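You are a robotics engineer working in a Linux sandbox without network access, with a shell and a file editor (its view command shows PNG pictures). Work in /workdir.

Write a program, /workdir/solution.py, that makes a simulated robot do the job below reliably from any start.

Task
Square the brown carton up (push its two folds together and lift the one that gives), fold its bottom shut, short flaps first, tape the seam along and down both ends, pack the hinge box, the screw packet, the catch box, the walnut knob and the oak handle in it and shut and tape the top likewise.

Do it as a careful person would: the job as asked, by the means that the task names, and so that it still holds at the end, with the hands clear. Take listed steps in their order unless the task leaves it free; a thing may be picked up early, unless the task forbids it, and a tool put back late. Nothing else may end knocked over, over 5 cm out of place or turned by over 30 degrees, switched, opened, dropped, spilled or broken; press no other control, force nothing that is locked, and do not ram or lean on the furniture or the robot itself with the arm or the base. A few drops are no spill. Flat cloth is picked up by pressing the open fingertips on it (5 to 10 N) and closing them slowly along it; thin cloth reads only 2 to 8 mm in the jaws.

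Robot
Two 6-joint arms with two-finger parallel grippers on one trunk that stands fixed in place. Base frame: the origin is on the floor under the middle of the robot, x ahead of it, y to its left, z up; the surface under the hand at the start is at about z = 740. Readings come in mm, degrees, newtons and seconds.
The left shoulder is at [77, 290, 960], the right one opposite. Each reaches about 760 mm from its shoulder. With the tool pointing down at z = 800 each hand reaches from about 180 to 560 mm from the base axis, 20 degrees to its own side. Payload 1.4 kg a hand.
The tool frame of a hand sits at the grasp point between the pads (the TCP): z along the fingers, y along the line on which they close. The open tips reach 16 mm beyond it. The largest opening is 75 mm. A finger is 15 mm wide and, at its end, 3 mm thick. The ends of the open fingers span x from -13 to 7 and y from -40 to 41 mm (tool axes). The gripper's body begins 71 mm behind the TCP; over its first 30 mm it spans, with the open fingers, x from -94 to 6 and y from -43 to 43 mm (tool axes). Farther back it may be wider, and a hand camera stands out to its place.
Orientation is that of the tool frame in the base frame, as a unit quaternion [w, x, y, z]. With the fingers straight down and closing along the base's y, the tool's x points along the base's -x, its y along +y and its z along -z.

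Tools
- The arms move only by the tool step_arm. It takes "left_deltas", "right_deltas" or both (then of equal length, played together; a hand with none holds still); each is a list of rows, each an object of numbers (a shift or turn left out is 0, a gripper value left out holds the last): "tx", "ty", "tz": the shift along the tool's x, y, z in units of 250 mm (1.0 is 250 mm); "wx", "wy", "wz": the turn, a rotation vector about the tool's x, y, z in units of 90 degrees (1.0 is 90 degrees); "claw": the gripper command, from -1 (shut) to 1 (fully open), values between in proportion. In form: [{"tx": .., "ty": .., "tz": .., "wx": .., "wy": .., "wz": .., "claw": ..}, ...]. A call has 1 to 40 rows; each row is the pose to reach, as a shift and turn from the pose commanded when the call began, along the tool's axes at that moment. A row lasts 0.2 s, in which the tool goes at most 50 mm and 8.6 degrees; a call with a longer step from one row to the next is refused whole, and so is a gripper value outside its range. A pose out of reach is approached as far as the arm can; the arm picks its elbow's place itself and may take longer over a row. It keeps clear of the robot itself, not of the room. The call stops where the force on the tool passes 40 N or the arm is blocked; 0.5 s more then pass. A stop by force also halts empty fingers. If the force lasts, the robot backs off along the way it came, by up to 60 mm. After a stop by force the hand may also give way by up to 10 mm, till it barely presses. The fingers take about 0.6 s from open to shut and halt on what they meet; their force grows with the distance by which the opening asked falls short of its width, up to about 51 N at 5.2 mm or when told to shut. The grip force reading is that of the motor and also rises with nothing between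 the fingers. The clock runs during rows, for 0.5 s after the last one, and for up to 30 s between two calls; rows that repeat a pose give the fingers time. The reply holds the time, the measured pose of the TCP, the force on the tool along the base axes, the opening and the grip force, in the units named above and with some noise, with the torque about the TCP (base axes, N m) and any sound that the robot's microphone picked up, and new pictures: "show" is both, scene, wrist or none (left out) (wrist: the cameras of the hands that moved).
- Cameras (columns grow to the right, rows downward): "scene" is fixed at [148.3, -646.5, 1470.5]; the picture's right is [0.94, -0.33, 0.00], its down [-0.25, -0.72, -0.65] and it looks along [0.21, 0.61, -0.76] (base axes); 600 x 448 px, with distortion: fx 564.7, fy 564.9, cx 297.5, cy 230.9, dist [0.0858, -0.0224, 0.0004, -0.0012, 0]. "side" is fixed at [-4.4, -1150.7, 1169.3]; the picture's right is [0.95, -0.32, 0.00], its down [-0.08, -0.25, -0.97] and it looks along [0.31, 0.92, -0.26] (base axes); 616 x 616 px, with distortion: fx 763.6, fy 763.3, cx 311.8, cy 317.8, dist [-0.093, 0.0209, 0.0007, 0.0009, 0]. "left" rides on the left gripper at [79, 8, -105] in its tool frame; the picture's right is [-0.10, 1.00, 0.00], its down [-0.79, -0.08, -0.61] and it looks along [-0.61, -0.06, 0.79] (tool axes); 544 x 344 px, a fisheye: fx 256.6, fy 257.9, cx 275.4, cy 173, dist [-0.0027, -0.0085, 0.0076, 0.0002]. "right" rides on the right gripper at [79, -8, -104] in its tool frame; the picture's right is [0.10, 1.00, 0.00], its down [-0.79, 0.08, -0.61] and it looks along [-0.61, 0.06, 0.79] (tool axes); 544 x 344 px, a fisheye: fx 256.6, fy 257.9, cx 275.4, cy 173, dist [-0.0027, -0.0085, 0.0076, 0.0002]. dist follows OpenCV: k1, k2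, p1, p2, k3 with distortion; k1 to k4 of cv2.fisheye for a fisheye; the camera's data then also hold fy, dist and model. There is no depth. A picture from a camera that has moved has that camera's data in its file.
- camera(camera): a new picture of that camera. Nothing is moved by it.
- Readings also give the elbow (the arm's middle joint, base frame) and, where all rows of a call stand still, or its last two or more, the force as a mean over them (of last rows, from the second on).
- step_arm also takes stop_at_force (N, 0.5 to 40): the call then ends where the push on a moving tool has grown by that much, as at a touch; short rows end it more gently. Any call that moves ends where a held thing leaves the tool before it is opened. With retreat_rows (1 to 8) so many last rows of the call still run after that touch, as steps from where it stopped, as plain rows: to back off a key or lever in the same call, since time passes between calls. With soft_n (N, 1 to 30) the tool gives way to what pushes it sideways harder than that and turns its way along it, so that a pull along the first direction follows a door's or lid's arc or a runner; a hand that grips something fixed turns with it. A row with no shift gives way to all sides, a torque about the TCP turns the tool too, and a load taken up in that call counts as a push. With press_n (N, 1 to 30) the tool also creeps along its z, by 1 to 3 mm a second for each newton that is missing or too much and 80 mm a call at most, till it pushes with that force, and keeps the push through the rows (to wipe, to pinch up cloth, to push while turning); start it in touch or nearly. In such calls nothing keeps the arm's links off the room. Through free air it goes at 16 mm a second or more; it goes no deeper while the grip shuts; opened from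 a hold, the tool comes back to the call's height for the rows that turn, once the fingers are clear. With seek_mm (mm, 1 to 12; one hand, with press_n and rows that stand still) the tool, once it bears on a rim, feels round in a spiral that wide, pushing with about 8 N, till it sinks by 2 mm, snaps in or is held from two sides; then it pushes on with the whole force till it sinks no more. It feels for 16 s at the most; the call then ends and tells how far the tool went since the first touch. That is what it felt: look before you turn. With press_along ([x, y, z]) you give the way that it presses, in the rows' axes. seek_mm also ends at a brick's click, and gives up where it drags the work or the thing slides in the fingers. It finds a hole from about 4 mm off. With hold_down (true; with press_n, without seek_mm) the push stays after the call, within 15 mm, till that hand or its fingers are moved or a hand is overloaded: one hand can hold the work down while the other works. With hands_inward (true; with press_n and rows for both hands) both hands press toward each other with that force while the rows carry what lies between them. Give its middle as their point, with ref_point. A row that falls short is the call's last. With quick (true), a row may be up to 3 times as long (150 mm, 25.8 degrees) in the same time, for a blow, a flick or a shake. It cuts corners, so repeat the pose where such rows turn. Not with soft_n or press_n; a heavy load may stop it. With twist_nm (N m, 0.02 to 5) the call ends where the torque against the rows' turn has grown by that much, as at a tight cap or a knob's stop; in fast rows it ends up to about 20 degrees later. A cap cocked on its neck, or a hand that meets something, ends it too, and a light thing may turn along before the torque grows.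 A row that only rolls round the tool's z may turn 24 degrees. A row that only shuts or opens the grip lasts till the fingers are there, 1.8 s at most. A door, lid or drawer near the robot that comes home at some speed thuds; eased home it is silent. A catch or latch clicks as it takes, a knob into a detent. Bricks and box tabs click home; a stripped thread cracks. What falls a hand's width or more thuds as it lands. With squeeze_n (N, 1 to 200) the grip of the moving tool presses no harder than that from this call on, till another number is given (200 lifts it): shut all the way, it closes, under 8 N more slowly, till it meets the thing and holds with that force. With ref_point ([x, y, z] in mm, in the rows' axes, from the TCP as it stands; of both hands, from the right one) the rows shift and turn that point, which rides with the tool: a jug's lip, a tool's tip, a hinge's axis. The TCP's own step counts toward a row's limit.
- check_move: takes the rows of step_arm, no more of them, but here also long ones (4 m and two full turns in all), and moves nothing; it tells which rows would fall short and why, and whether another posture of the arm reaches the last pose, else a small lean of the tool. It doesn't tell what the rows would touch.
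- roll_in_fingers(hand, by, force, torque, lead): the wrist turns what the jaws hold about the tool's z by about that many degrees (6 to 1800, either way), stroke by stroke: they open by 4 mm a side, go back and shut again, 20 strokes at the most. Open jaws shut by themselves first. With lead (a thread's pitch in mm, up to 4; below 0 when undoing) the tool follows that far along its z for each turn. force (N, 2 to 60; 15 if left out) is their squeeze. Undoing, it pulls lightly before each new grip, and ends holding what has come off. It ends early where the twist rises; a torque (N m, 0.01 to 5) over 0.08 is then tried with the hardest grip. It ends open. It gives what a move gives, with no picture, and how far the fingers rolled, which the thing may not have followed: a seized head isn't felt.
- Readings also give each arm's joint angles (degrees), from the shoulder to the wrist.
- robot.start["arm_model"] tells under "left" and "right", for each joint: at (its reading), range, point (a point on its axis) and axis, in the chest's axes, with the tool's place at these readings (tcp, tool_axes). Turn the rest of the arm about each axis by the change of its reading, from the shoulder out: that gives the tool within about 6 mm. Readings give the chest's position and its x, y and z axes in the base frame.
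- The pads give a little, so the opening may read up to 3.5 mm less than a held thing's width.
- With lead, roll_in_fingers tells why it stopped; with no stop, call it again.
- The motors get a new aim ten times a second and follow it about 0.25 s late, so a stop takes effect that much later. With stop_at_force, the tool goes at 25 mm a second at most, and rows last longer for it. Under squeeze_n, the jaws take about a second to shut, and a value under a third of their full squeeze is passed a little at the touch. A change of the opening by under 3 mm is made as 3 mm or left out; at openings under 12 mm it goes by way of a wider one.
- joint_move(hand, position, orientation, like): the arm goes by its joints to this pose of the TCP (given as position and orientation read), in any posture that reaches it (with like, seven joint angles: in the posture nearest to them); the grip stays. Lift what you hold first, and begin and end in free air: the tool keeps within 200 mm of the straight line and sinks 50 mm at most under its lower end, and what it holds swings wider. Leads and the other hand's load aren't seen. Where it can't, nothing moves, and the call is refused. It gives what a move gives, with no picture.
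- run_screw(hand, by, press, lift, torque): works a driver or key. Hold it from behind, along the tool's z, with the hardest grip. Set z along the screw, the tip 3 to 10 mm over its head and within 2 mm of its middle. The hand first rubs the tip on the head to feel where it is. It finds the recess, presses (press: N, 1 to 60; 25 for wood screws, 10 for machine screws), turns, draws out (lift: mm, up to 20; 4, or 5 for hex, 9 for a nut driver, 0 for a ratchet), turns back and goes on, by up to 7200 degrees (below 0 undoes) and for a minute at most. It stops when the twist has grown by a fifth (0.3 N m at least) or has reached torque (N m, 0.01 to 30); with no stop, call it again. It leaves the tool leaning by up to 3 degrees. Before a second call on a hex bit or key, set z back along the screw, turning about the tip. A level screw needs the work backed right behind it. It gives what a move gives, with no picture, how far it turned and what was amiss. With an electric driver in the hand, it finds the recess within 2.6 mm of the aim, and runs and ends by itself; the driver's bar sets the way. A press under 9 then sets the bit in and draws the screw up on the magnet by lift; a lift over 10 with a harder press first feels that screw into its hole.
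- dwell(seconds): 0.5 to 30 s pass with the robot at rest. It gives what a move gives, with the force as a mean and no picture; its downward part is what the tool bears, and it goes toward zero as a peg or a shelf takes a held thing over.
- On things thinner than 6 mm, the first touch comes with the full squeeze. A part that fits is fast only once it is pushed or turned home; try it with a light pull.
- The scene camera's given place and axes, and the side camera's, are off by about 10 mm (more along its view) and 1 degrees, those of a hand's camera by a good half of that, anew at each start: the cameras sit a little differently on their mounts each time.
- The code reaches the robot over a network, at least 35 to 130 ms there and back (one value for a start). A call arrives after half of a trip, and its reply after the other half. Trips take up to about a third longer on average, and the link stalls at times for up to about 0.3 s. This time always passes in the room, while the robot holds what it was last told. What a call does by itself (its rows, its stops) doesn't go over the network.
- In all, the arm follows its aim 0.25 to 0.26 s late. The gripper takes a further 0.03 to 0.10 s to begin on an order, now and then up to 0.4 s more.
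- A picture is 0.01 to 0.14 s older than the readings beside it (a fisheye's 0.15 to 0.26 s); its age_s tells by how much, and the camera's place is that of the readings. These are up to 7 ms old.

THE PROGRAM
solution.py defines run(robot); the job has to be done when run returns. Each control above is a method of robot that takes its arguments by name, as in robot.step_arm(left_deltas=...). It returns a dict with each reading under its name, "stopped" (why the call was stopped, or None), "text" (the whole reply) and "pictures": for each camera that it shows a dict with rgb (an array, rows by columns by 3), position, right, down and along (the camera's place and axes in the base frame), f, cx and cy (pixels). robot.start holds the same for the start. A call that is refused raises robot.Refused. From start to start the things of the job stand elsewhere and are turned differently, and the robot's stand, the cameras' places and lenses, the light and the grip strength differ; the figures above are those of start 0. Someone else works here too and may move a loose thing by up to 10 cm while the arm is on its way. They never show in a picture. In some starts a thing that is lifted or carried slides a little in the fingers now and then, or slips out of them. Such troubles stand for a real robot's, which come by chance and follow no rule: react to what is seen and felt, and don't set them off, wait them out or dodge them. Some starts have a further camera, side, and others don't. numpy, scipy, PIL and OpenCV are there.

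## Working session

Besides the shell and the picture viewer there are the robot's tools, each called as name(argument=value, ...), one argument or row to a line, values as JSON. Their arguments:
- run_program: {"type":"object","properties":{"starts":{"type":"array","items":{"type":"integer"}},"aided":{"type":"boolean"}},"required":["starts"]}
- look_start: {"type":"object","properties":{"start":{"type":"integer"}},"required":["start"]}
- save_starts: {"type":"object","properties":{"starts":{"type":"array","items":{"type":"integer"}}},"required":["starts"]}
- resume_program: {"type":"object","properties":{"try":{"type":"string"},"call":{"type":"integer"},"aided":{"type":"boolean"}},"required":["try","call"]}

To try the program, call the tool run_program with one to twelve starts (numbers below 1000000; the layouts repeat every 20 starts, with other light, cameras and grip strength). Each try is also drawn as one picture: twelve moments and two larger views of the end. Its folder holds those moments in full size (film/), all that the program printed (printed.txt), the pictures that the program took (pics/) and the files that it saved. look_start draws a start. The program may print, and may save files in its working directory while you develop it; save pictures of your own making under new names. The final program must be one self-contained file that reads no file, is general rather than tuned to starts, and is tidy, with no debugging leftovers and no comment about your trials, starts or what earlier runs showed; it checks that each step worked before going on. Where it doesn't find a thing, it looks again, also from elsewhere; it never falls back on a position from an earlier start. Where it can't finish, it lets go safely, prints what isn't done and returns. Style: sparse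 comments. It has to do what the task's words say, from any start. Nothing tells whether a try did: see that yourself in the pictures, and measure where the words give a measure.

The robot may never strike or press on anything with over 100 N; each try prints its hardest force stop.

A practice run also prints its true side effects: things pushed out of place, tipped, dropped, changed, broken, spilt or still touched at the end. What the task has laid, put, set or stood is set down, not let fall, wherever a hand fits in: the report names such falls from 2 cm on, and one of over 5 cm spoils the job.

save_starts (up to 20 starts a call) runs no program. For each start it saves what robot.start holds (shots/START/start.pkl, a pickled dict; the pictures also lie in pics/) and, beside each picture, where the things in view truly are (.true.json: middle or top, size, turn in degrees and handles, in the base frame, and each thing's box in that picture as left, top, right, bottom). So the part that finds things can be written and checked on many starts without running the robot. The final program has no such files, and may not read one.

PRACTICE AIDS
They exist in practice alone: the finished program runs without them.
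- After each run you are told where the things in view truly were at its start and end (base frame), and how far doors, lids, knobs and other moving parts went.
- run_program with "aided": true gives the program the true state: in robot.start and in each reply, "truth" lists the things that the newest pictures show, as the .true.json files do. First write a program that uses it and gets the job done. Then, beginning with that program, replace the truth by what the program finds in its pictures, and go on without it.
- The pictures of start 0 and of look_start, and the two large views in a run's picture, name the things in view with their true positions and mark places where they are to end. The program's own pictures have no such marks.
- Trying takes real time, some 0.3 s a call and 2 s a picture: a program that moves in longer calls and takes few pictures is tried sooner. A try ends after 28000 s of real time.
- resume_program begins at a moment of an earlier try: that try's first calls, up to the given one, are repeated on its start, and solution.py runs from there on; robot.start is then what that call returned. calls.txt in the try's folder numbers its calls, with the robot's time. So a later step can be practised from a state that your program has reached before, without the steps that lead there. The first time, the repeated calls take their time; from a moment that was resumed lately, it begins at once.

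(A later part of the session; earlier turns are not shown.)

```bash
cd /workdir && sed -n 420,763p src/80_job.py
```

```text
            return min(self.spare({"right": poses[:2]}), self.spare({"right": poses[2:]}, "gun", also=rig.room["gun"][1:2]))

        options = itertools.product(angles, (-100, -70), (20, 32, 44, 8, 56), (0, -25, 25), (0, -80, 80))
        option, room = self.choose(options, spare, 4)
        LOG("swing", vec(*option), room)
        first, *rest = swinging_poses(gun, *option)
        rig.travel(right=first)
        rig.glide(step=7, right=rest)
        self.survey.note_gun(gun + (0, 0, option[0], 0))
        self.survey.find_gun()

    def gun_place(self, poses):
        """The nearest way for the gun to rest in which the hand has room for its poses on it."""
        gun, solids = self.survey.gun, self.rig.obstacles("table", "gun")

        def spare(state):
            return min(self.spare({"right": poses(state)}, "gun"),
                       *((distances(on_gun([*state[:3], roll], GUN_BALLS[:, :3]), solids) - GUN_BALLS[:, 3]).min() - 20
                         for roll in {0, state[3]}))

        origins = [gun] if self.gun_home is None else [gun, np.r_[self.gun_home[:2], gun[2:]]]
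        states = [origin + change for origin in origins
                  for change in itertools.product(range(-90, 61, 30), (0, -25, 25), range(-180, 180, 5), [0])]
        goal, room = self.choose(sorted(states, key=lambda state: norm((state - gun) * (0.5, 0.5, 1, 1))), spare, 18)
        return gun if spare(gun) > min(4, room - 8) else goal

    def right_gun(self):
        """Roll a gun that has fallen the wrong way up by a quarter turn toward its plate."""
        rig, survey = self.rig, self.survey
        self.take_gun(ROLLING_GRIP.from_above(survey.gun))
        _, *rolling, back, up = rolling_poses(survey.gun)
        rig.load["right"] = None
        rig.glide(step=6, right=rolling)
        rig.grip("right", back.opening)
        rig.glide(right=[back, up])
        survey.find_gun()

    def hold_flaps_down(self):
        rig, box, angle = self.rig, self.box, min(self.survey.box[4::2])
        span = np.clip(2 * FLAP * (1 - heading(angle)[0][1]) + 24, 50, 75)
        steps = [(50, 0, span), (28, 4, 50), (15, 10, 44)] if angle < 70 else [(4, 0)]
        self.approach(left=box.straddle(80, 0, span))
        rig.glide(step=8, left=[*(box.straddle(*step) for step in (*steps, (5, 17))), box.straddle(5, 20, push=2.5)])
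        if abs(box.local(rig.where("left").point)[2] - 4) > 14:
            raise Failed("the flaps do not lie flat under the fingers")

    def roll(self, *steps, step=8):
        return self.rig.glide(step=step, spin=4, right=[self.box.roll(WORK_GRIP, *values) for values in steps])

    def roller(self):
        return self.box.local(self.rig.where("right", WORK_GRIP.local(ROLLER)).point)

    def start_tape(self):
        """Stick the tape's end on the far wall and roll it up over the edge."""
        self.rig.travel(right=self.box.roll(WORK_GRIP, 150, -20, 90, across=-30))
        for push in (-6, -8, -10):
            self.roll((130, -46, 90), step=15)
            self.roll((110, -46, 90, push))
            TAPE(self, "press")
            if self.roller()[0] < 92:
                raise Failed("the carton gave way to the gun")
            if "rip" in self.roll((110, -30, 90, push), (110, -5, 88, push + 2)):
                break
        else:
            raise Failed("the tape's end did not stick")
        for up in range(10, 40, 6):
            TAPE(self, "wall")
            self.roll((107, up, 84, -2.5))
            if self.roller()[0] < 99 and self.roller()[2] > 9:
                break
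        self.roll((92, max(up, 18), 80, -2, 1), (80, 17, 77, -2, 7), (55, 17, 74, -2, 12))
        TAPE(self, "top")
        if self.roller()[0] > 72 or abs(self.roller()[2] - 15) > 9:
            raise Failed("the gun's roller did not come up onto the seam")

    def run_tape(self):
        """Roll along the seam and over the near edge, the left hand changing its hold while the gun stands."""
        rig, box = self.rig, self.box
        rig.glide(step=20, left=[box.straddle(3, along=-36), box.straddle(30, along=-45, across=20),
                                 box.hold(-30, 60, 35, swing=35), box.hold(0, 48, 25)])
        rig.glide(step=8, left=box.hold(0, 48, 4, 14))
        steer = 0
        for along in (25, -6, -37, -68):
            steer -= 0.7 * self.roller()[1]
            self.roll((along, 15, 60 + along / 4, -2, 10, steer), step=10)
            LOG("seam", self.roller(), steer)
        TAPE(self, "passed")
        rig.glide(step=10, left=[box.hold(0, 48, 25), box.hold(45, 8, 25), box.hold(45, 8, 4, 14),
                                 box.hold(45, 8, 4, 18, push=-2.5)])
        self.roll((-95, 12, 38, -2, 6, steer / 2), step=6)
        for along in range(-104, -150, -5):
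            self.roll((along, 5, 35, 0, 2), step=6)
            if self.roller()[2] < 6:
                break

    def finish_tape(self):
        """Roll down the near wall, then tilt the gun till its blade cuts."""
        box = self.box
        self.roll((-108, -2, 34, 1, 2), (-108, -8, NEAR_RISE, 4, 2), (-108, -12, NEAR_RISE, 7, 2),
                  (-108, -41, NEAR_RISE, 7, 2), step=6)
        TAPE(self, "down")
        for rise in (60, 66, 72, 77):
            if "snap" in self.roll((-108, -42, rise, 6, 2)):
                break
        self.survey.box[4:], self.freshly_taped = 90, True
        self.roll((-140, -42, 55))
        self.rig.glide(step=25, left=[box.hold(45, 25, 30), box.hold(-10, 150, 80, swing=25)])
        self.roll((-130, 50, 60), (60, 50, 70, 0, 0, -80), step=25)

    def tape(self):
        rig, survey = self.rig, self.survey
        self.take_gun(WORK_GRIP)
        rig.glide(step=15, right=WORK_GRIP.aim(survey.gun, 90))
        self.hold_flaps_down()
        self.start_tape()
        self.run_tape()
        self.finish_tape()
        rig.travel(right=WORK_GRIP.aim(survey.gun, 90))
        self.lay_gun(survey.gun)

    def smooth_end(self):
        """Wipe a loose end of tape down the near wall while the other hand backs the box."""
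        box, stance = self.box, (60, 0)
        self.approach(left=box.end("left", stance, 0, 60, 10), right=box.end("right", stance, -10, 10, 45))
        self.rig.glide(step=8, right=[box.end("right", stance, -10, -25, gap) for gap in (20, 0)])
        strokes = (15, 6, 0), (-8, 6, 0), (-10, 0, 3), (-55, 0, 3), (-55, 0, 0), (-30, 40, 0)
        self.rig.glide(step=6, left=[box.end("left", stance, 0, *stroke) for stroke in strokes],
                       right=[box.end("right", stance, -10, -25, gap * (gap > 10), force) for _, gap, force in strokes])

    def check_tape(self):
        survey = self.survey
        survey.find_box()
        seam, near_end = survey.tape_seen(self.box)
        if seam and not near_end:
            self.smooth_end()
            survey.find_box()
            seam, near_end = survey.tape_seen(self.box)
        if seam and near_end and min(survey.box[4:]) > 55:
            self.taped.add(survey.form)
            survey.box[4:] = 90
        self.freshly_taped = False

    # ------------------------------------------------------------ packing

    def grasp_of(self, fitting, state):
        """The fingertips' aim, how far the jaws have to be turned off the fitting's sides, and the room to spare."""
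        rig, (length, width, height) = self.rig, fitting.size
        az = azimuth(placed(state, 0 * Z) - SHOULDER["left"])
        yaws = (az, az - 40, az + 40) if length == width else (state[2], state[2] + 180)

        def aim(option):
            yaw, tilt, sway, askew = option
            point = placed(state, (state[3] + max(height - 15, height / 3)) * Z)
            point -= (not askew) * max(0, length / 2 - 35) * heading(yaw)[0]
            return Aim(point, turn(heading(yaw + askew)[0], sway) @ lean(yaw + askew, tilt),
                       min(width + 26 - abs(sway) / 4 + abs(askew), 75))

        def spare(option):
            path = {"left": [aim(option), aim(option).backed(45).moved(25 * Z)]}
            reach = self.spare(path, "board", *(other.name for other in FITTINGS))
            return reach - 50 if reach < 8 else min(reach, self.spare(path, fitting.name, "board") + 5)

        options = sorted(itertools.product(yaws, range(-12, 61, 8), range(-18, 19, 6), range(-28, 29, 14)), key=lambda option:
                         abs(vec(wrap(option[0] - az), option[1] - fitting.tilt, *option[2:])) @ (0.05, 1, 3, 10))
        option, room = self.choose(options, spare, 8)
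        LOG("grasp", fitting.name, vec(*option), room)
        return aim(option), option[3], room

    def find_next(self):
        """A fitting that fell from over the open box and is nowhere round it lies inside."""
        fitting = self.unpacked[0]
        self.survey.park("right")
        if found := self.survey.find_again(fitting):
            self.unpacked[0] = found
        elif (abs(self.box.local(self.survey.last_seen[fitting.name])[:2]) < (HALF_LENGTH + 30, HALF_WIDTH + 30)).all():
            self.unpacked.pop(0)

    def pick(self, fitting):
        """Take a fitting up and give its corners in tool axes. One that is held askew is only turned where it lies."""
        rig, survey, (_, width, height) = self.rig, self.survey, fitting.size
        state = survey.fittings.pop(fitting)
        rig.travel(left=self.grasp_of(fitting, state)[0].backed(45).moved(25 * Z)._replace(opening=75))
        state = survey.confirm_fitting(fitting, state)
        grasp, askew, _ = self.grasp_of(fitting, state)
        rig.glide(left=[grasp.backed(35), grasp])
        held = rig.grip("left", 0, 15)
        LOG("held", held, rig.force["left"])
        if not min(width, height) - 8 < held < max(width, height) + 8 + abs(askew):
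            raise Failed(f"the {fitting.name} is not between the fingers")
        if askew:
            az = azimuth(grasp.point - SHOULDER["left"])
            angle = wrap(az + 90 - azimuth(grasp.axes[:, 1]))
            turned = grasp._replace(axes=turn(Z, angle) @ grasp.axes, opening=0).moved(-12 * heading(az)[0])
            rig.glide(left=[grasp._replace(opening=0).moved(6 * Z), turned.moved(6 * Z), turned])
            rig.release("left", grasp.opening)
            rig.glide(left=rig.last["left"].backed(45).moved(25 * Z))
            return None
        del rig.room[fitting.name]
        corners = (fitting.shape(state).reshape(-1, 3) - grasp.tcp) @ grasp.axes
        cover = np.array([[x * (fitting.size[0] - width) / 2, 0, 15, width / 2 + 8] for x in (-1, 0, 1)])
        rig.load["left"], self.taken_at = Load(held, 1, 15 * Z, cover), grasp._replace(opening=0)
        rig.glide(step=20, left=self.taken_at.backed(30).moved(50 * Z))
        return corners

    def pack(self):
        """Pack the next fitting that has room round it for the fingers."""
        rig, box, seen = self.rig, self.box, self.survey.fittings
        fitting = self.choose(filter(seen.__contains__, self.unpacked), lambda it: self.grasp_of(it, seen[it])[2], 4)[0]
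        self.unpacked.sort(key=fitting.__ne__)

        def inside(*place):
            aims = {sway: box.inside(*place, sway, fitting.tilt) for sway in range(max(fitting.along // 4, -12), 45)}
            return aims[max(aims, key=lambda sway: min(rig.ease("left", aims[sway], rig.room["body"]), 20) - sway / 3)]

        self.survey.park("right")
        if (corners := self.pick(fitting)) is None:
            return
        slot = vec(fitting.along, fitting.across, 8 - box.rim)
        place = slot + 20 * Z
        for _ in range(2):
            aim = inside(*place)
            spots = box.local(aim.point + corners @ aim.axes.T)
            place += slot - (spots[:, 0].mean(), slot[1], spots[:, 2].min())
        way = [inside(-15, -13, 112), inside(0.3 * place[0] - 5, 0.5 * place[1] - 6, 45),
               aim.moved(box.at(*place) - aim.point + 40 * Z)]
        self.approach(left=way[0])
        try:
            rig.glide(step=15, left=way[1:])
            for down in (16, 24, 30, 35, 40):
                rig.glide(step=5, left=way[2].moved(-down * Z))
                LOG("lower", down, box.local(rig.where("left", 0 * Z).point) - place, rig.force["left"])
                if rig.force["left"][2] > 6:
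                    break
            rig.release("left", rig.opening["left"] + 10)
        except Slipped:
            pass
        finally:
            rig.glide(step=20, left=[aim._replace(opening=rig.asked["left"]) for aim in way[::-1]])
        self.unpacked.remove(fitting)
        self.taken_at = None
        self.survey.find_box()
        ITEMS(self)

    # ------------------------------------------------------------ the whole job

    def next_step(self):
        """What the things' state, as last seen, calls for: a name and an action."""
        survey = self.survey
        if "board" not in self.rig.room:
            return "look round", self.first_look
        if survey.lost:
            return "find the carton again", self.recover
        if survey.gun[3]:
            return self.turning_step(rolling_poses) or ("right the tape gun", self.right_gun)
        if survey.form is None or survey.form == SLEEVE and survey.box[3] < -22:
            return "square the carton", self.square
        end = "top" if INVERTED in self.taped else "bottom"
        if self.freshly_taped:
            return f"check the {end} tape", self.check_tape
        if survey.form.lying:
            return f"turn the {end} up", self.upend
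        if survey.form == INVERTED and end == "top":
            return "tip the carton over", self.tip_over
        if survey.form in self.taped:
            if norm(survey.gun[:2] - self.gun_home[:2]) > 20 or abs(wrap(survey.gun[2] - self.gun_home[2])) > 10:
                return "put the tape gun back", functools.partial(self.shift_gun, self.gun_home)
            return None
        if self.cramped():
            return f"make room at the {end}", self.move_box
        if end == "top" and self.unpacked:
            fitting = self.unpacked[0]
            if fitting not in survey.fittings:
                return f"find the {fitting.name}", self.find_next
            return f"pack the {fitting.name}", self.pack
        if min(survey.box[5::2]) < 40:
            return f"fold the short {end} flaps", self.fold_short_flaps
        if min(survey.box[4::2]) < 33:
            return f"fold the long {end} flaps", self.fold_long_flaps
        return self.turning_step(taking_poses) or (f"tape the {end}", self.tape)

    def turning_step(self, poses):
        place = self.gun_place(poses)
        return place is not self.survey.gun and ("turn the tape gun", functools.partial(self.shift_gun, place))

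    def let_go(self):
        """Put back whatever is held and draw the hands back."""
        rig, taken_at = self.rig, self.taken_at
        if rig.load["right"]:
            self.back_off()
            self.survey.park("left")
            rig.travel(right=self.gun_grip.aim(self.survey.gun, 90))
            self.lay_gun(self.survey.gun)
        if taken_at and rig.load["left"]:
            rig.travel(left=taken_at.backed(30).moved(50 * Z))
            rig.glide(step=8, left=taken_at)
        if taken_at:
            self.survey.last_seen[self.unpacked[0].name], self.taken_at = placed(rig.where("left").point, 0 * Z), None
        for hand in HANDS:
            if rig.load[hand] or rig.opening[hand] > rig.asked[hand] + 1.5:
                rig.release(hand, min(rig.opening[hand] + 20, 75))
        self.back_off()

    def recover(self):
        self.let_go()
        self.survey.identify()
        if "gun" not in self.rig.room:
            self.survey.find_gun()

    def work(self):
        survey, tries, failures = self.survey, collections.Counter(), collections.Counter()
        while step := self.next_step():
            name, action = step
            tries[name] += 1
            if tries[name] > 25 or failures[name] > 6:
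                raise Failed(f"could not {name}")
            MARK(self, name)
            before, self.wariness = {survey.form: survey.box}, 5 * failures[name]
            try:
                action()
            except (Failed, ValueError) as failure:
                FAIL(name, failure)
                failures[name] += 1
                survey.lost = survey.lost or {**before, survey.form: survey.box}
        for hand in HANDS:
            survey.park(hand)

    def left_to_do(self):
        parts = {"square the carton": self.survey.form is None,
                 "shut and tape the bottom": INVERTED not in self.taped,
                 **{f"pack the {fitting.name}": True for fitting in self.unpacked},
                 "shut and tape the top": UPRIGHT not in self.taped}
        return [part for part, undone in parts.items() if undone] or ["put the tape gun back and clear the hands"]


def run(robot):
    job = Job(robot)
    try:
        job.work()
    except Exception as failure:
        print(f"Stopped: {failure}. Not done: {', '.join(job.left_to_do())}.")
        with contextlib.suppress(Failed):
            job.let_go()
    else:
        print("The carton is packed and taped.")
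```

```bash
cd /workdir && cat src/50_rig.py
```

```text
# ---------------------------------------------------------------- moving the arms

class Aim(NamedTuple):
    """Where a point of the tool (the fingertips, or `at` in tool axes) truly is to be, and how hard it pushes."""

    point: np.ndarray
    axes: np.ndarray
    opening: float
    push: np.ndarray = np.zeros(3)
    at: np.ndarray = TIP * Z

    @property
    def tcp(self):
        return self.point - self.axes @ self.at

    def moved(self, shift):
        return self._replace(point=self.point + shift, push=0 * Z)

    def backed(self, distance):
        return self.moved(-distance * self.axes[:, 2])


class Load(NamedTuple):
    """What a hand holds: its width in the jaws, its weight and centre, and spheres that cover it (tool axes)."""

    width: float
    weight: float = 0
    centre: np.ndarray = np.zeros(3)
    balls: np.ndarray = np.zeros((0, 4))


def turn_between(a, b):
    return np.degrees(Rotation.from_matrix(b @ a.T).as_rotvec())


class Rig:
    """The two arms, commanded in true coordinates and kept clear of known obstacles."""

    def __init__(self, robot):
        self.robot = robot
        self.calibration = Calibration()
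        self.pose, self.joints, self.opening, self.force = {}, {}, {}, {}
        self.read(robot.start)
        self.command = dict(self.pose)
        self.asked = dict(self.opening)
        self.last = dict.fromkeys(HANDS)
        self.load = dict.fromkeys(HANDS)
        self.adrift = set()
        self.random = np.random.default_rng(0)
        self.room = {"table": [solid(0 * Z, -2e3, 2e3, -2e3, 2e3, -500, 0)],
                     "body": [solid(0 * Z, -300, 169, -460, 460, -500, 124), solid(0 * Z, -70, -17, -28, 28, 0, 900)]}

    def read(self, reply):
        for hand in HANDS:
            if hand + "_position" in reply:
                w, *xyz = reply[hand + "_orientation"]
                self.pose[hand] = vec(*reply[hand + "_position"]), Rotation.from_quat([*xyz, w]).as_matrix()
                self.joints[hand] = inverse(hand, *self.pose[hand])
                self.opening[hand] = reply[hand + "_opening"]
                self.force[hand] = vec(*reply[hand + "_wrist_force"])

    def look(self, name, lens=None):
        lens = lens or self.robot.camera(camera=name)["pictures"][name]
        return View(name, lens, self.joints, dict(self.opening), self.calibration)

    def wait(self, seconds):
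        self.read(self.robot.dwell(seconds=seconds))

    def posture(self, hand, aim):
        return inverse(hand, aim.tcp - self.calibration.arm(hand)[1], aim.axes)

    def aim_at(self, hand, q, opening):
        p, R = forward(hand, q)
        return Aim(p + self.calibration.arm(hand)[1] + TIP * R[:, 2], R, opening)

    def where(self, hand, at=TIP * Z):
        """The hand's true pose, from the readings."""
        q = self.joints[hand]
        lag = q - inverse(hand, *self.command[hand])
        outer = np.sign(lag) * np.maximum(abs(lag) - 0.3, 0) / SERVO_GIVE
        aim = self.aim_at(hand, q + self.calibration.arm(hand)[0] + sag(hand, q, outer), self.asked[hand])
        return aim._replace(point=aim.tcp + aim.axes @ at, at=at)

    def servo_angles(self, hand, aim, load):
        """The joint angles to ask for so that the soft arm ends at the aim."""
        q = self.posture(hand, aim)
        outer = torques(hand, q, aim.point, -aim.push) if aim.push.any() else 0
        if load:
            outer = outer + torques(hand, q, aim.tcp + aim.axes @ load.centre, -load.weight * Z)
        return q - self.calibration.arm(hand)[0] - sag(hand, q, outer) - SERVO_GIVE * outer

    def order(self, hand, aim):
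        q = self.servo_angles(hand, aim, self.load[hand])
        if joint_margin(q) < -4:
            raise Failed(f"a pose is out of the {hand} arm's reach")
        return forward(hand, np.clip(q, LIMITS[0] + 4.2, LIMITS[1] - 4.2))

    def glide(self, step=12, spin=5, rest=2, squeeze=None, **paths):
        """Move one or both hands straight from aim to aim, in step with each other; gives the replies' text."""
        paths = {hand: [path] if isinstance(path, Aim) else path for hand, path in paths.items()}
        tracks = {hand: [] for hand in paths}
        now = {hand: self.last[hand] or self.where(hand) for hand in paths}
        for leg in zip(*paths.values()):
            rows = 1
            for hand, aim in zip(paths, leg):
                (p0, R0), (p1, R1) = (tracks[hand] or [self.command[hand]])[-1][:2], self.order(hand, aim)
                rows = max(rows, int(np.ceil(max(norm(p1 - p0) / step, norm(turn_between(R0, R1)) / spin))))
            for hand, aim in zip(paths, leg):
                old = now[hand]
                start, swing = old.tcp + old.axes @ aim.at, turn_between(old.axes, aim.axes)
                for t in np.arange(1, rows + 1) / rows:
                    between = aim._replace(point=start + t * (aim.point - start), axes=turn_by(t * swing) @ old.axes,
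                                           push=old.push + t * (aim.push - old.push))
                    tracks[hand].append((*self.order(hand, between), aim.opening))
                now[hand] = aim
        self.last.update(dict.fromkeys(paths))
        text = self.play({hand: track + track[-1:] * rest for hand, track in tracks.items()}, squeeze)
        self.last.update(now)
        return text

    def play(self, tracks, squeeze=None):
        """Run rows of poses and openings. A stop for a thing that left the fingers counts only if the load is gone."""
        text = ""
        while any(tracks.values()):
            tracks = self.bridged(tracks)
            heard, stop = self.send({hand: track[:40] for hand, track in tracks.items()}, squeeze)
            text, done = text + heard, 40
            if stop:
                if "left the tool" not in stop:
                    raise Failed(f"a move ended early: {stop}")
                self.send({hand: [(*self.pose[hand], self.asked[hand])] * 5 for hand in tracks if self.load[hand]})
                done = int(re.search(r"\d+", stop + " 40").group())
            tracks = {hand: track[done:] or track[-1:] * bool(stop) for hand, track in tracks.items()}
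        return text

    def bridged(self, tracks):
        """The tracks, led into by short steps from the poses last commanded."""
        gaps = {hand: (track[0][0] - self.command[hand][0], turn_between(self.command[hand][1], track[0][1]))
                for hand, track in tracks.items()}
        count = 1 + int(max(max(norm(shift) / 44, norm(swing) / 8) for shift, swing in gaps.values()))
        return {hand: [(self.command[hand][0] + t * shift, turn_by(t * swing) @ self.command[hand][1], tracks[hand][0][2])
                       for t in np.arange(1, count) / count] + tracks[hand] for hand, (shift, swing) in gaps.items()}

    def send(self, tracks, squeeze=None):
        if not tracks:
            return "", None
        arguments = {"squeeze_n": squeeze} if squeeze else {}
        for hand, track in tracks.items():
            p0, R0 = self.command[hand]
            rows = [np.r_[R0.T @ (p - p0) / 250, R0.T @ turn_between(R0, R) / 90, np.clip(width / 37.5 - 1, -1, 1)]
                    for p, R, width in track]
            arguments[hand + "_deltas"] = [dict(zip("tx ty tz wx wy wz claw".split(), row.tolist())) for row in rows]
        try:
            reply = self.robot.step_arm(**arguments)
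        except self.robot.Refused as refusal:
            raise Failed(f"a move was refused: {refusal}") from None
        self.read(reply)
        stop = reply["stopped"] or ("out of reach" if "short by" in reply["text"] else None)
        for hand, track in tracks.items():
            *self.command[hand], self.asked[hand] = track[-1]
        for hand in HANDS if reply["stopped"] else tracks if stop else ():
            self.command[hand], self.last[hand] = self.pose[hand], None
            self.adrift.add(hand)
        for hand, load in self.load.items():
            if load and self.opening[hand] < 0.4 * load.width:
                self.load[hand] = None
                raise Slipped(f"what the {hand} hand held slipped out")
        return reply["text"], stop

    def grip(self, hand, opening, squeeze=None):
        self.glide(rest=4, squeeze=squeeze, **{hand: (self.last[hand] or self.where(hand))._replace(opening=opening)})
        return self.opening[hand]

    def release(self, hand, opening):
        self.load[hand] = None
        self.grip(hand, opening)

    def settle(self, force=3, **aims):
        """Lower the hands till they bear on something; gives the aims at those heights."""
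        for _ in range(8):
            self.glide(step=5, **{hand: aim._replace(push=-force * Z) for hand, aim in aims.items()})
            drops = {hand: aim.point[2] - self.where(hand, aim.at).point[2] for hand, aim in aims.items()}
            aims = {hand: aim.moved(-drops[hand] * Z) for hand, aim in aims.items()}
            if max(drops.values()) < 1:
                return aims
        raise Failed("no surface was felt")

    def spheres(self, hand, q, opening, load=None):
        centres, radii = balls(hand, q, opening), BALL_RADII
        if load:
            p, R = forward(hand, q)
            centres, radii = np.vstack([p + load.balls[:, :3] @ R.T, centres]), np.r_[load.balls[:, 3], radii]
        return centres + self.calibration.arm(hand)[1], radii

    def obstacles(self, *without):
        return [part for name, parts in self.room.items() if name not in without for part in parts]

    def clearance(self, hand, q, opening, solids, load=None, other=None):
        centres, radii = self.spheres(hand, q, opening, load)
        own = norm(centres[:-10, None] - centres[-5:]) - radii[:-10, None] - radii[-5:]
        gaps = distances(centres[:-3], solids)
        if other is not None:
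            gaps = np.minimum(gaps, (norm(centres[:-3, None] - other[0]) - other[1]).min(axis=1) - 6)
        return min((gaps - radii[:-3]).min(), own.min() + 6)

    def ease(self, hand, aim, solids, load=None, other=None):
        """Room to spare at an aim and its command, in mm, a degree short of a joint's limit counting as 2 mm."""
        asked = self.servo_angles(hand, aim, load)
        spare = 2 * (joint_margin(asked) - 4)
        if spare < -30:
            return spare
        guard = distances(balls(hand, asked, aim.opening), self.room["body"]) - BALL_RADII
        return min(spare, guard[:-3].min(), self.clearance(hand, self.posture(hand, aim), aim.opening, solids, load, other))

    def other_arm(self, hand):
        other = HANDS[hand == "left"]
        return self.spheres(other, self.posture(other, self.where(other)), self.opening[other], self.load[other])

    def route(self, hand, goal, opening):
        """Joint waypoints to a posture that keep clear of the room and the other arm."""
        start, solids, other = self.posture(hand, self.where(hand)), self.obstacles(), self.other_arm(hand)
        lever = vec(8, 8, 7, 4, 4, 3)

        def gap(q):
            return self.clearance(hand, q, opening, solids, self.load[hand], other)

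        ends = [(start, gap(start) - 2), (goal, gap(goal) - 2)]

        def free(a, b):
            count = int(norm((b - a) * lever) / 14) + 2
            for t in self.random.permutation(np.arange(1, count + 1)) / count:
                q = a + t * (b - a)
                if gap(q) < min(16, *[room + 0.1 * norm((q - end) * lever) for end, room in ends]):
                    return False
            return True

        def nearby(q, reach):
            change = reach * (self.random.normal(size=6) * vec(1, 0.7, 0.7, 1, 1, 1) - vec(0, 1, 0.3, 0.5, 0, 0))
            return np.clip(q + change, LIMITS[0] + 10, LIMITS[1] - 10)

        if free(start, goal):
            return [start, goal]
        onward, back = [[start]], [[goal]]
        for attempt in range(900):
            grown, facing = (onward, back) if attempt % 2 else (back, onward)
            branch = grown[self.random.integers(len(grown)) if attempt > 120 else 0]
            q = nearby(branch[-1], min(3 + attempt / 8, self.random.uniform(4, 25)))
            if free(branch[-1], q):
                grown.append(branch + [q])
                for twig in sorted(facing, key=lambda twig: norm((twig[-1] - q) * lever))[:6]:
                    if free(q, twig[-1]):
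                        way = grown[-1] + twig[::-1]
                        return way if attempt % 2 else way[::-1]
        raise Failed(f"no clear way for the {hand} arm")

    def travel(self, **aims):
        """Take each hand through free air to its aim, one after the other."""
        for hand, aim in aims.items():
            if aim.opening < self.asked[hand] - 30:
                self.grip(hand, aim.opening)
            way = self.route(hand, self.posture(hand, aim), max(aim.opening, self.opening[hand]))
            postures = [a + t * (b - a) for a, b in zip(way, way[1:])
                        for t in np.linspace(0, 1, int(abs(b - a).max() / 9) + 2)[1:]]
            path = [self.aim_at(hand, q, aim.opening) for q in postures[:-1]] + [aim]
            self.glide(step=30 if self.load[hand] else 42, spin=7.5, rest=3, **{hand: path})
            if hand in self.adrift:
                self.anchor(hand)

    def anchor(self, hand):
        """After a move that ended early, make the commanded pose known again."""
        p, R = self.command[hand]
        x, y, z, w = Rotation.from_matrix(R).as_quat().tolist()
        try:
            self.read(self.robot.joint_move(hand=hand, position=p.tolist(), orientation=[w, x, y, z]))
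            self.adrift.discard(hand)
        except self.robot.Refused:
            pass
```

```bash
cd /workdir && cat src/60_survey.py; cat dev/dry.py
```

```text
# ---------------------------------------------------------------- finding things

def around(view, faces):
    return cv2.dilate(silhouette(view.lens, view.pose, faces), np.ones((5, 5), np.uint8)) > 0


def cues_of(views, kind, ignoring=()):
    cues = [view.cue(kind) for view in views]
    for view, cue in zip(views, cues):
        for faces in ignoring:
            cue[around(view, faces)] = np.nan
    return cues


def refine(shape, state, spread, views, cues):
    state = search(shape, state, views, cues, 12, 3, range(-9, 10, 3), 8)[0]
    return fit(shape, state, spread, views, cues, (6, 4, 3, 3))


def find_wall(views, carton, placard, nearest=520):
    """A point of the wall along the table's left end and the table's direction, from the light strip round its top."""
    grid = np.stack(np.meshgrid(np.arange(0, 1000, 4.0), np.arange(-800, 800, 4.0), [TABLE]), -1)[:, :, 0]
    cues = cues_of(views, "card", [flat_shape(carton), placard_shape(placard)])
    layers = np.array([sample(cue, project(view.lens, view.pose, grid), np.nan) for view, cue in zip(views, cues)])
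    seen = np.isfinite(layers)
    ridges = [cv2.morphologyEx(np.nan_to_num(layer, nan=1), cv2.MORPH_TOPHAT, np.ones((7, 7))) for layer in layers]
    ridge = (ridges * seen).sum(axis=0) / np.maximum(seen.sum(axis=0), 2)
    middle = placed(carton, 65 * X)
    spots, weights = grid[ridge > 0.05] - middle, np.minimum(ridge[ridge > 0.05], 0.25)

    def strongest(direction, least, most):
        votes, bins = np.histogram(spots @ direction, np.arange(least - 20, most, 4), weights=weights)
        votes = np.convolve(votes, [-1, -1, -1, 0, 2, 2, 2, 0, -1, -1, -1], "valid")
        return votes.max(), bins[votes.argmax() + 5] + 7

    yaw = max(placard[2] + np.arange(-11, 11, 0.5), key=lambda yaw: strongest(-heading(yaw)[1], 90, 450)[0]
              + strongest(-heading(yaw)[0], nearest, 850)[0])
    votes, distance = strongest(-heading(yaw)[0], nearest, 850)
    return np.r_[(middle - heading(yaw)[0] * (distance if votes > 35 else nearest))[:2], yaw]


def match_gun(views, near, span, rolls):
    """The gun's likeliest state, how much of its blue outline agrees, and whether enough is seen to be sure."""
    blue, orange, matches = cues_of(views, "blue"), cues_of(views, "orange"), [(0, None, 0, False)]
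    for roll in rolls:
        for turns in np.array_split(range(0, 360, 8), 2 if roll else 3):
            state, contrast = search(gun_shape, np.r_[near[:2], 0, roll], views, blue, span, 8, turns)
            if contrast > 0.35:
                state[:3], agreement = refine(lambda place: gun_shape([*place, roll]), state[:3], (20, 20, 10), views, blue)
                tape = search(roll_shape, state, views, orange, 6, 6)[1]
                spine = on_gun(state, np.linspace((-145, -17, 40), (30, 12, 40), 5))
                seen = np.max([sample(np.float32(view.clear), project(view.lens, view.pose, spine)) for view in views], axis=0).mean()
                sure = seen > 0.9 and (agreement > max(0.5, 0.9 - tape) and tape > 0.2 or agreement > 0.8 and roll == 0)
                matches.append(((agreement + tape) * seen, state, agreement, sure))
    LOG("gun", *[f"{a.round()} {b:.2f} {_:.2f} {c}" for _, a, b, c in sorted(matches[1:], key=lambda m: -m[0])[:2]], WHERE("blue tape gun"))
    return max(matches, key=lambda match: match[0])[1:]


class Survey:
    """Finds the things on the table and keeps the rig's obstacles up to date."""

    def __init__(self, rig):
        self.rig = rig
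        self.camera = {hand: rig.look(hand, rig.robot.start["pictures"][hand]).place for hand in HANDS}
        self.flat = self.placard = self.wall = self.gun = self.form = self.box = self.lost = self.doubted = None
        self.fittings, self.last_seen = {}, {}

    @property
    def carton(self):
        return self.form.shape(self.box) if self.form else flat_shape(self.flat)

    def outlooks(self, hand, target, ranges, ahead, room=25):
        """Postures from which the hand's camera looks down on a target, `ahead` mm beyond the fingertips."""
        rig, found, camera = self.rig, [], self.camera[hand]
        solids, other, az = rig.obstacles(), rig.other_arm(hand), azimuth(target - SHOULDER[hand])
        sight = (vec(ahead, 0, TIP) - camera) / norm(vec(ahead, 0, TIP) - camera)
        for distance, swing, tilt, roll in itertools.product(ranges, range(-100, 101, 25), (-30, -15, 0, 15, 35, 55),
                                                             (-90, -45, 0, 45, 90)):
            R = lean(az + swing, tilt, roll)
            q = rig.posture(hand, Aim(target, R, 75, at=camera + distance * sight))
            if (R @ sight)[2] < -0.5 and joint_margin(q) > 9 and rig.clearance(hand, q, 75, solids, other=other) > room:
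                found.append((q, R @ sight))
        return found

    def visit(self, hand, q):
        self.rig.travel(**{hand: self.rig.aim_at(hand, q, 75)})
        return self.rig.look(hand)

    def overlook(self, hand, target, count=1, ranges=(300, 380), way=-Z):
        """Pictures of a target from a near outlook along a way, then from others with a different line of sight."""
        options, views, sights = self.outlooks(hand, target, ranges, 40), [], []
        for _ in range(count if options else 0):
            here = self.rig.joints[hand]
            q, sight = min(options, key=lambda option: norm((option[0] - here) * vec(1, 1, 1, 0.7, 0.7, 0.5))
                           - 400 * option[1] @ way - 300 * min([0.45] + [norm(option[1] - old) for old in sights]))
            sights.append(sight)
            views.append(self.visit(hand, q))
        return views

    def park(self, hand):
        q = vec(-10, -8, 108, 70, 0, 0) if hand == "left" else vec(-60, -8, 108, 70, 0, 0)
        self.rig.travel(**{hand: self.rig.aim_at(hand, q, 75)})

    def calibrate(self):
        """Find the flat carton, and from its outline in many postures the errors of the arms and cameras."""
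        rig = self.rig
        rig.calibration.values[:] = 0
        views = [rig.look(name) for name in ("scene", "right", "left")]
        cues = cues_of(views, "card")
        guess, contrast = search(flat_shape, (380, -120, -90), views[:2], cues[:2], 300, 20, range(-90, 90, 8))
        if contrast < 0.3:
            raise Failed("the flat carton was not found")
        starts = [search(flat_shape, guess, [view], [cue], 70, 7, range(-12, 13, 3), 8)[0]
                  for view, cue in zip(views, cues)]
        self.flat = fit(flat_shape, guess, (50, 50, 20), views, cues, (12, 12, 10, 8, 6, 4, 3), 24, starts, True)[0]
        self.map_room(views)
        for hand, idle in (HANDS, HANDS[::-1]):
            self.park(idle)
            views += [rig.look(idle), rig.look("scene")]
            middle = placed(self.flat, 65 * X)
            visited = [views[0].joints[hand]]
            for ahead, count in ((0, 3), (45, 5)):
                options = [q for q, _ in self.outlooks(hand, middle, (260, 340), ahead, 45)]
                tour = []
                for _ in range(count):
                    tour.append(max(options, key=lambda q: min(norm((q - old) * vec(2, 1, 1, 1, 1, 0.6))
                                                               for old in visited + tour)))
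                visited += tour
                views += [self.visit(hand, q) for q in sorted(tour, key=lambda q: q[5] if ahead else -q[5])]
            rig.calibration.mount[hand] = find_mount([view for view in views if view.name == hand])
        for view in views:
            view.mask_robot()
        self.flat, agreement = fit(flat_shape, self.flat, (50, 50, 20), views, cues_of(views, "card"),
                                   (24, 20, 16, 12, 9, 6, 4, 3, 3), 24, calibrate=True)
        LOG("calibrated", self.flat, agreement, rig.calibration.values[[3, 4, 5, 15, 16, 17]], TRUE())
        rig.last = dict.fromkeys(HANDS)
        if agreement < 0.72:
            raise Failed("the pictures of the flat carton do not agree")
        self.map_room(views)

    def map_room(self, views):
        cues = cues_of(views, "white", [self.carton])
        guess = np.r_[placed(self.flat, vec(65, 230, 0))[:2], self.flat[2]]
        placard = search(placard_shape, guess, views[:7], cues[:7], 210, 14, range(-40, 41, 4), 10)[0]
        self.placard = fit(placard_shape, placard, (20, 20, 5), views, cues, count=24)[0]
        self.wall = find_wall(views, self.flat, self.placard)
        LOG("room", self.placard, self.wall)
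        self.rig.room.update(placard=[solid(self.placard, -212, 212, 0, 150, -20, 284, -20)],
                             wall=[solid(self.wall, -500, 0, -900, 900, 0, 900),
                                   solid([*self.placard[:2], self.wall[2]], -900, 900, 170, 600, 0, 900)],
                             carton=[bounds(self.flat, self.carton)])

    def card_cues(self, views):
        """The carton's colour where the bare table lies behind it."""
        others = [fitting.shape(state) for fitting, state in self.fittings.items()]
        if "gun" in self.rig.room:
            others.append(on_gun(self.gun, np.vstack([drum(30, 12, 56, 0, 58), block(30, 154, -63, 0, 0, 58)])))
        cues = cues_of(views, "card", [placard_shape(self.placard), *others])
        left_end = (placed(self.wall, 25 * X) - placed(self.placard, 0 * Z)) @ heading(self.wall[2])[0]
        top = np.array([[[x, y, 0], [x + 100, y, 0], [x + 100, y + 100, 0], [x, y + 100, 0]]
                        for x in left_end + np.arange(0, 1100, 100) for y in range(-490, 100, 100)])
        for view, cue in zip(views, cues):
            cue[silhouette(view.lens, view.pose, placed([*self.placard[:2], self.wall[2]], top)) == 0] = np.nan
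        return cues

    def all_views(self, target, count=1):
        views = [view for hand in HANDS[::-1] for view in self.overlook(hand, target, count, (330, 400))]
        return views + [self.rig.look("scene")]

    def find_flat(self, views=None):
        for count in (1, 2):
            views = views or self.all_views(placed(self.flat, 65 * X), count)
            cues = self.card_cues(views)
            state = search(flat_shape, self.flat, views, cues, 130, 10, range(-40, 41, 4), 8)[0]
            state, agreement = refine(flat_shape, state, (20, 20, 10), views, cues)
            LOG("flat", state, agreement, TRUE())
            if agreement > 0.65:
                self.flat, self.form = state, None
                self.rig.room["carton"] = [bounds(state, self.carton)]
                return state
            views = None
        raise Failed("the flat carton was not found")

    def expect(self, form, state, margin=25):
        self.form, self.box = form, np.array(state, float)
        self.rig.room["carton"] = [bounds(self.box, self.carton, margin)]

    def match_box(self, form, guess, views, turns=32, span=130):
        """A flap taken to be folded is raised again where card is seen in its place."""
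        cues = self.card_cues(views)

        def fitted(state, reaches):
            return fit(form.shape, state, np.r_[20, 20, 10, 8, np.where(state[4:] < 80, 12, 0.1)], views, cues, reaches, 16)

        state = search(form.shape, guess, views, cues, span, 10, range(-turns, turns + 1, 4), 6)[0]
        state = fitted(state, (16, 14, 12, 9, 6, 4))[0]
        for angle, flap in itertools.product((0, 25, 50), range(4, 8)):
            if state[flap] > angle + 20 and (flap % 2 == 0 or min(state[4::2]) < 33):
                raised = np.where(np.arange(8) == flap, angle, state)
                values = np.concatenate([cue[silhouette(view.lens, view.pose, form.shape(raised)) > around(view, form.shape(state))]
                                         for view, cue in zip(views, cues)])
                if (values > 0.5).sum() > 2 * (values < 0.5).sum() + 60:
                    state = raised
        return fitted(state, (9, 6, 4, 3, 3))

    def identify(self):
        """Which of the ways in question the carton rests in, after a mishap. None stands for flat."""
        guesses = [(form, guess) for form, guess in self.lost.items() if form]
        if SLEEVE in self.lost and INVERTED not in self.lost:
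            guesses += [(SLEEVE, np.r_[self.lost[SLEEVE][:3], skew, np.zeros(4)]) for skew in range(-75, 0, 17)]
        views = guesses and self.all_views(placed(np.mean([guess for _, guess in guesses], axis=0), 90 * Z), 2)
        matches = [(None, None, 0.55)]
        for span in (130, 280):
            matches += [(form, *self.match_box(form, guess, views, 88, span)) for form, guess in guesses]
            form, state, agreement = max(matches, key=lambda match: match[2])
            if agreement > 0.7:
                break
        LOG("identify", *[(*form, state.round(), round(float(agreement), 2)) for form, state, agreement in matches[1:]], BOX(), TRUE())
        if form and state[3] > -81:
            self.expect(form, state, 4)
        elif form or None in self.lost:
            self.find_flat()
        else:
            raise Failed("the carton was not found")
        self.lost = None

    def confirm_carton(self):
        """With the hands about to touch it: is it still where it was seen?"""
        shape, state = (self.form.shape, self.box) if self.form else (flat_shape, self.flat)
        views = [self.rig.look(name) for name in (*HANDS, "scene")]
        cues = self.card_cues(views)
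        here, anywhere = (search(shape, state, views, cues, span, 10, range(-turns, turns + 1, 6))[1]
                          for span, turns in ((10, 6), (110, 30)))
        LOG("still there", here, anywhere)
        if anywhere > max(here + 0.2, 0.35):
            raise Failed("the carton has been moved")

    def tape_seen(self, box):
        """Whether a strip warmer than the card covers the seam and, if in sight, the far end; and the near end."""
        stations = vec(-126, -111, -75, -38, 0, 38, 75, 115)
        along, across = np.meshgrid(stations, (-12, 12, -44, 44), indexing="ij")
        spots = placed(box, np.stack([np.clip(along, -96, 96), across, box.rim - np.maximum(abs(along) - 96, 0)], -1))
        normals = np.where(abs(stations[:, None]) > 96, np.sign(stations[:, None]) * box.way(1, 0, 0), Z)
        warmer = np.full(len(stations), np.nan)
        for count in (1, 2):
            for hand, side in SIDE.items():
                for view in self.overlook(hand, box.at(-95 * side, 0, -20), count, (220, 280), box.way(side, 0, -0.45)):
                    warmth = np.where(view.clear, cv2.blur(view.tones[..., 0] - view.tones[..., 2], (3, 3)), np.nan)
                    values = sample(warmth, project(view.lens, view.pose, spots), np.nan)
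                    sights = view.pose[0] - spots[:, 0]
                    facing = (sights * normals).sum(axis=1) > 0.3 * norm(sights)
                    step = values[:, :2].min(axis=1) - np.fmin(values[:, 2], values[:, 3])
                    warmer = np.fmax(warmer, np.where(facing, step, np.nan))
            LOG("tape", 100 * warmer)
            taped = warmer > 0.12
            seen = taped[2:-1].sum() >= 4 and (taped[-1] or np.isnan(warmer[-1])), taped[:2].all()
            if all(seen):
                break
        return seen

    def find_box(self, form=None, guess=None):
        """Look at the squared carton from above with all cameras."""
        if form:
            self.expect(form, guess)
        views = []
        for count in (1, 2):
            views += self.all_views(placed(self.box, 90 * Z), count)
            state, agreement = self.match_box(self.form, self.box, views)
            LOG("box", state, agreement, BOX(), TRUE())
            if agreement > 0.68 - 0.07 * count:
                self.expect(self.form, state, 4)
                return
        raise Failed("the carton does not rest as it should")

    def find_gun(self):
        """Look for the tape gun to the right of the carton, or where it lay before, whichever way up."""
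        right, back = heading(self.wall[2])
        first, rolls = (placed(self.flat, 65 * X) + 350 * right, [0]) if self.gun is None else (placed(self.gun, 0 * Z), GUN_RESTS)
        for shift in (0 * Z, 150 * back, -120 * back, 150 * right, -200 * right, 130 * (back - right), 150 * (back + right)):
            target = first + shift
            for count in (1, 2, 2, 3):
                state, agreement, sure = match_gun(self.overlook("right", target, count), target, 200, rolls)
                if count > 1 and sure:
                    self.note_gun(state)
                    return
                if agreement < 0.35:
                    break
                target = placed(state, -60 * X)
        raise Failed("the tape gun was not found")

    def note_gun(self, state):
        self.gun, self.rig.room["gun"] = state, gun_solids(state)

    def find_fittings(self):
        """Look for all the fittings; they lie together to the left of the carton."""
        right, back = heading(self.wall[2])
        target = placed(self.flat, 65 * X) + 70 * back
        target += right * ((placed(self.wall, 240 * X) - target) @ right)
        for shift in (0 * Z, -50 * back, 110 * back, 130 * right):
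            views = self.overlook("left", target + shift, 1, (360, 440))
            for fitting in sorted(FITTINGS, key=lambda fitting: fitting.cue == "orange"):
                if fitting not in self.fittings:
                    self.match_fitting([fitting], views, target, 260, 0.75)
            if self.fittings:
                target = placed(np.median(list(self.fittings.values()), axis=0), 0 * Z)
            self.fittings = {fitting: state for fitting, state in self.fittings.items() if norm(state[:2] - target[:2]) < 220}
            if len(self.fittings) == len(FITTINGS):
                break
        self.last_seen = {fitting.name: target for fitting in FITTINGS}
        self.rig.room["board"] = [solid(state, -62, 62, -62, 62, 0, 8) for state in self.fittings.values()]

    def find_again(self, fitting):
        """Look round where a fitting was last; gives it as it now rests, or None."""
        for spot in self.last_seen[fitting.name] + 90 * np.array([0 * Z, Y, X, -X, -Y]):
            views = self.overlook("left", spot, 2)
            if found := self.match_fitting(fitting.rests, views, spot, 180, 0.5 if fitting.cue == "walnut" else 0.65):
                return found
        return None

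    def confirm_fitting(self, fitting, expected):
        """Its place as seen from just above, in the hand's shadow, unless a second search has found it where it was."""
        views = [self.rig.look("left")]
        views[0].even_out(expected[:2] - 130, expected[:2] + 130)
        cues = [cv2.morphologyEx(views[0].cue(fitting.cue, shaded=True), cv2.MORPH_CLOSE, np.ones((5, 5)))]
        state, contrast = search(fitting.shape, expected, views, cues, 18, 3, range(-12, 13, 4))
        state, agreement = refine(fitting.shape, state, (10, 10, 10, 2), views, cues)
        LOG("close", state, contrast, agreement, WHERE(fitting.name))
        if contrast < 0.3 or agreement < (0.45 if fitting.cue == "walnut" else 0.7):
            state, before, self.doubted = expected, self.doubted, expected
            if before is None or norm(before[:2] - expected[:2]) > 12:
                raise Failed(f"the {fitting.name} is not under the hand")
        self.last_seen[fitting.name] = placed(state, 0 * Z)
        return state

    def match_fitting(self, rests, views, near, span, least):
        """Note and give the way of resting that suits the pictures best, if enough of its outline agrees."""
        known = [other.shape(state) for other, state in self.fittings.items()
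                 if {other.cue, rests[0].cue} == {"orange", "oak"}]
        matches = [(least, None, None)]
        for fitting in rests:
            cues = cues_of(views, fitting.cue, [self.carton, placard_shape(self.placard), *known])
            for _ in range(3):
                state, contrast = search(fitting.shape, np.r_[near[:2], 0, 7], views, cues, span, 6, fitting.turns)
                if contrast < 0.35:
                    break
                state, agreement = refine(fitting.shape, state, (10, 10, 10, 2 * len(views)), views, cues)
                LOG(fitting.name, state, contrast, agreement, WHERE(fitting.name))
                matches.append((agreement, fitting, state))
                if agreement > 0.75:
                    break
                for view, cue in zip(views, cues):
                    cue[around(view, fitting.shape(state))] = np.nan
        _, fitting, state = max(matches, key=lambda match: match[0])
        if fitting:
            self.fittings[fitting], self.rig.room[fitting.name] = state, [bounds(state, fitting.shape(state))]
        return fitting
import sys; sys.path.insert(0,'/workdir/dev')
from fake import *
old=pickle.load(open('/workdir/dev/first.pkl','rb'))
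GUN={0:(329,-476,-7),1:(438,-567,22),2:(519,-542,-1),3:(406,-487,-2),4:(340,-502,-18),5:(525,-449,9),6:(471,-483,24),7:(69,-518,-21),8:(443,-552,20),9:(443,-380,16),10:(459,-599,1),11:(516,-573,-15),12:(450,-476,18),15:(415,-527,-14),16:(389,-448,-3),17:(382,-483,-13),18:(512,-515,3),13:(580,-549,7),14:(382,-508,-1),19:(444,-561,-16)}
out=[]
def L(*a):
    if a[0] in('flat goal',): out.append(' '.join(f'{x:.0f}' if isinstance(x,float) else str(tuple(x)[:3]) if isinstance(x,Box) else str(x.round()) if isinstance(x,np.ndarray) else str(x)[:5] if isinstance(x,str) else str(x) for x in a))
import traceback
def FAIL(n,e): out.append(f'FAILED {n} {e} {[(f.name,f.lineno) for f in traceback.extract_tb(e.__traceback__)][1:4]}'); raise Failed('x')
sol.FAIL=FAIL; sol.MARK=lambda *a:None; Survey.tape_seen=lambda s,b:(True,True)
sol.LOG=L; sol.TAPE=sol.ITEMS=sol.PEEK=lambda *a:None
Rig.settle=lambda s,force=3,**a:(s.glide(**a),a)[1]
Rig.look=lambda s,n,l=None: View(n,l,s.joints,dict(s.opening),s.calibration) if l else None
g0=Rig.grip
def grip(s,h,o,sq=None):
    s.robot.least[h]=0 if o else 22 if sq!=15 else s.robot.job.unpacked[0].size[1]; return g0(s,h,o,sq)
Rig.grip=grip
def find_box(s,form=None,guess=None):
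    if form: s.expect(form,guess)
    s.all_views(placed(s.box,90*Z)); s.expect(s.form,s.box,4)
Survey.find_box=find_box; Survey.find_flat=lambda s:s.flat; Survey.find_gun=lambda s:s.gun
Survey.confirm_fitting=lambda s,f,st:st; Survey.confirm_carton=Survey.match_fitting=lambda *a:True
sol.match_gun=lambda v,n,*a:(n,1,1)
l0=Job.lift_fold; Job.lift_fold=lambda *a:l0(*a) or True
h0=Job.hold_flaps_down
def hfd(s):
    try: h0(s)
    except Failed as e:
        if 'lie flat' not in str(e): raise
Job.hold_flaps_down=hfd
Job.roller=lambda s:s.box.local(s.rig.last['right'].point)-(9,0,0)
def find_again(s,f):
    a=s.rig.last['left']; out.append('askew '+f.name); s.fittings[f]=np.r_[a.backed(-45).point[:2],azimuth(a.axes[:,1])-90,8]; return f
Survey.find_again=find_again
def mkjob(i):
    r=Fake(start(i)[0]); J=r.job=Job(r); r.least=dict.fromkeys(HANDS,0); S=J.survey; S.flat,_,_,J.rig.calibration.values,T=old[i]; S.map_room([J.rig.look(n,r.start['pictures'][n]) for n in('scene','right','left')]); J.rig.calibration.values=np.zeros(30)
    S.gun=vec(*GUN.get(i%20,(430,-520,5)),0); J.rig.room['gun']=gun_solids(S.gun)
    for F in FITTINGS: st=S.fittings[F]=vec(*T[F.name]['centre'][:2],T[F.name]['yaw'],8); J.rig.room[F.name]=[bounds(st,F.shape(st))]
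    J.rig.room['board']=[solid(s,-62,62,-62,62,0,8) for s in S.fittings.values()]
    return J,r
if __name__=='__main__':
  for i in map(int,sys.argv[1:]):
    t=time.time(); J,r=mkjob(i); out.clear()
    try:
        n=''; J.work()
    except Failed as e:
        import traceback; out.append(f'FAILED {n} {e} {[(f.name,f.lineno) for f in traceback.extract_tb(e.__traceback__)][1:4]}')
    print(i,round(time.time()-t),'s',r.n,r.rows,'|',' | '.join(out).replace('. ',' ').replace('.]',']').replace('  ',' '))
```

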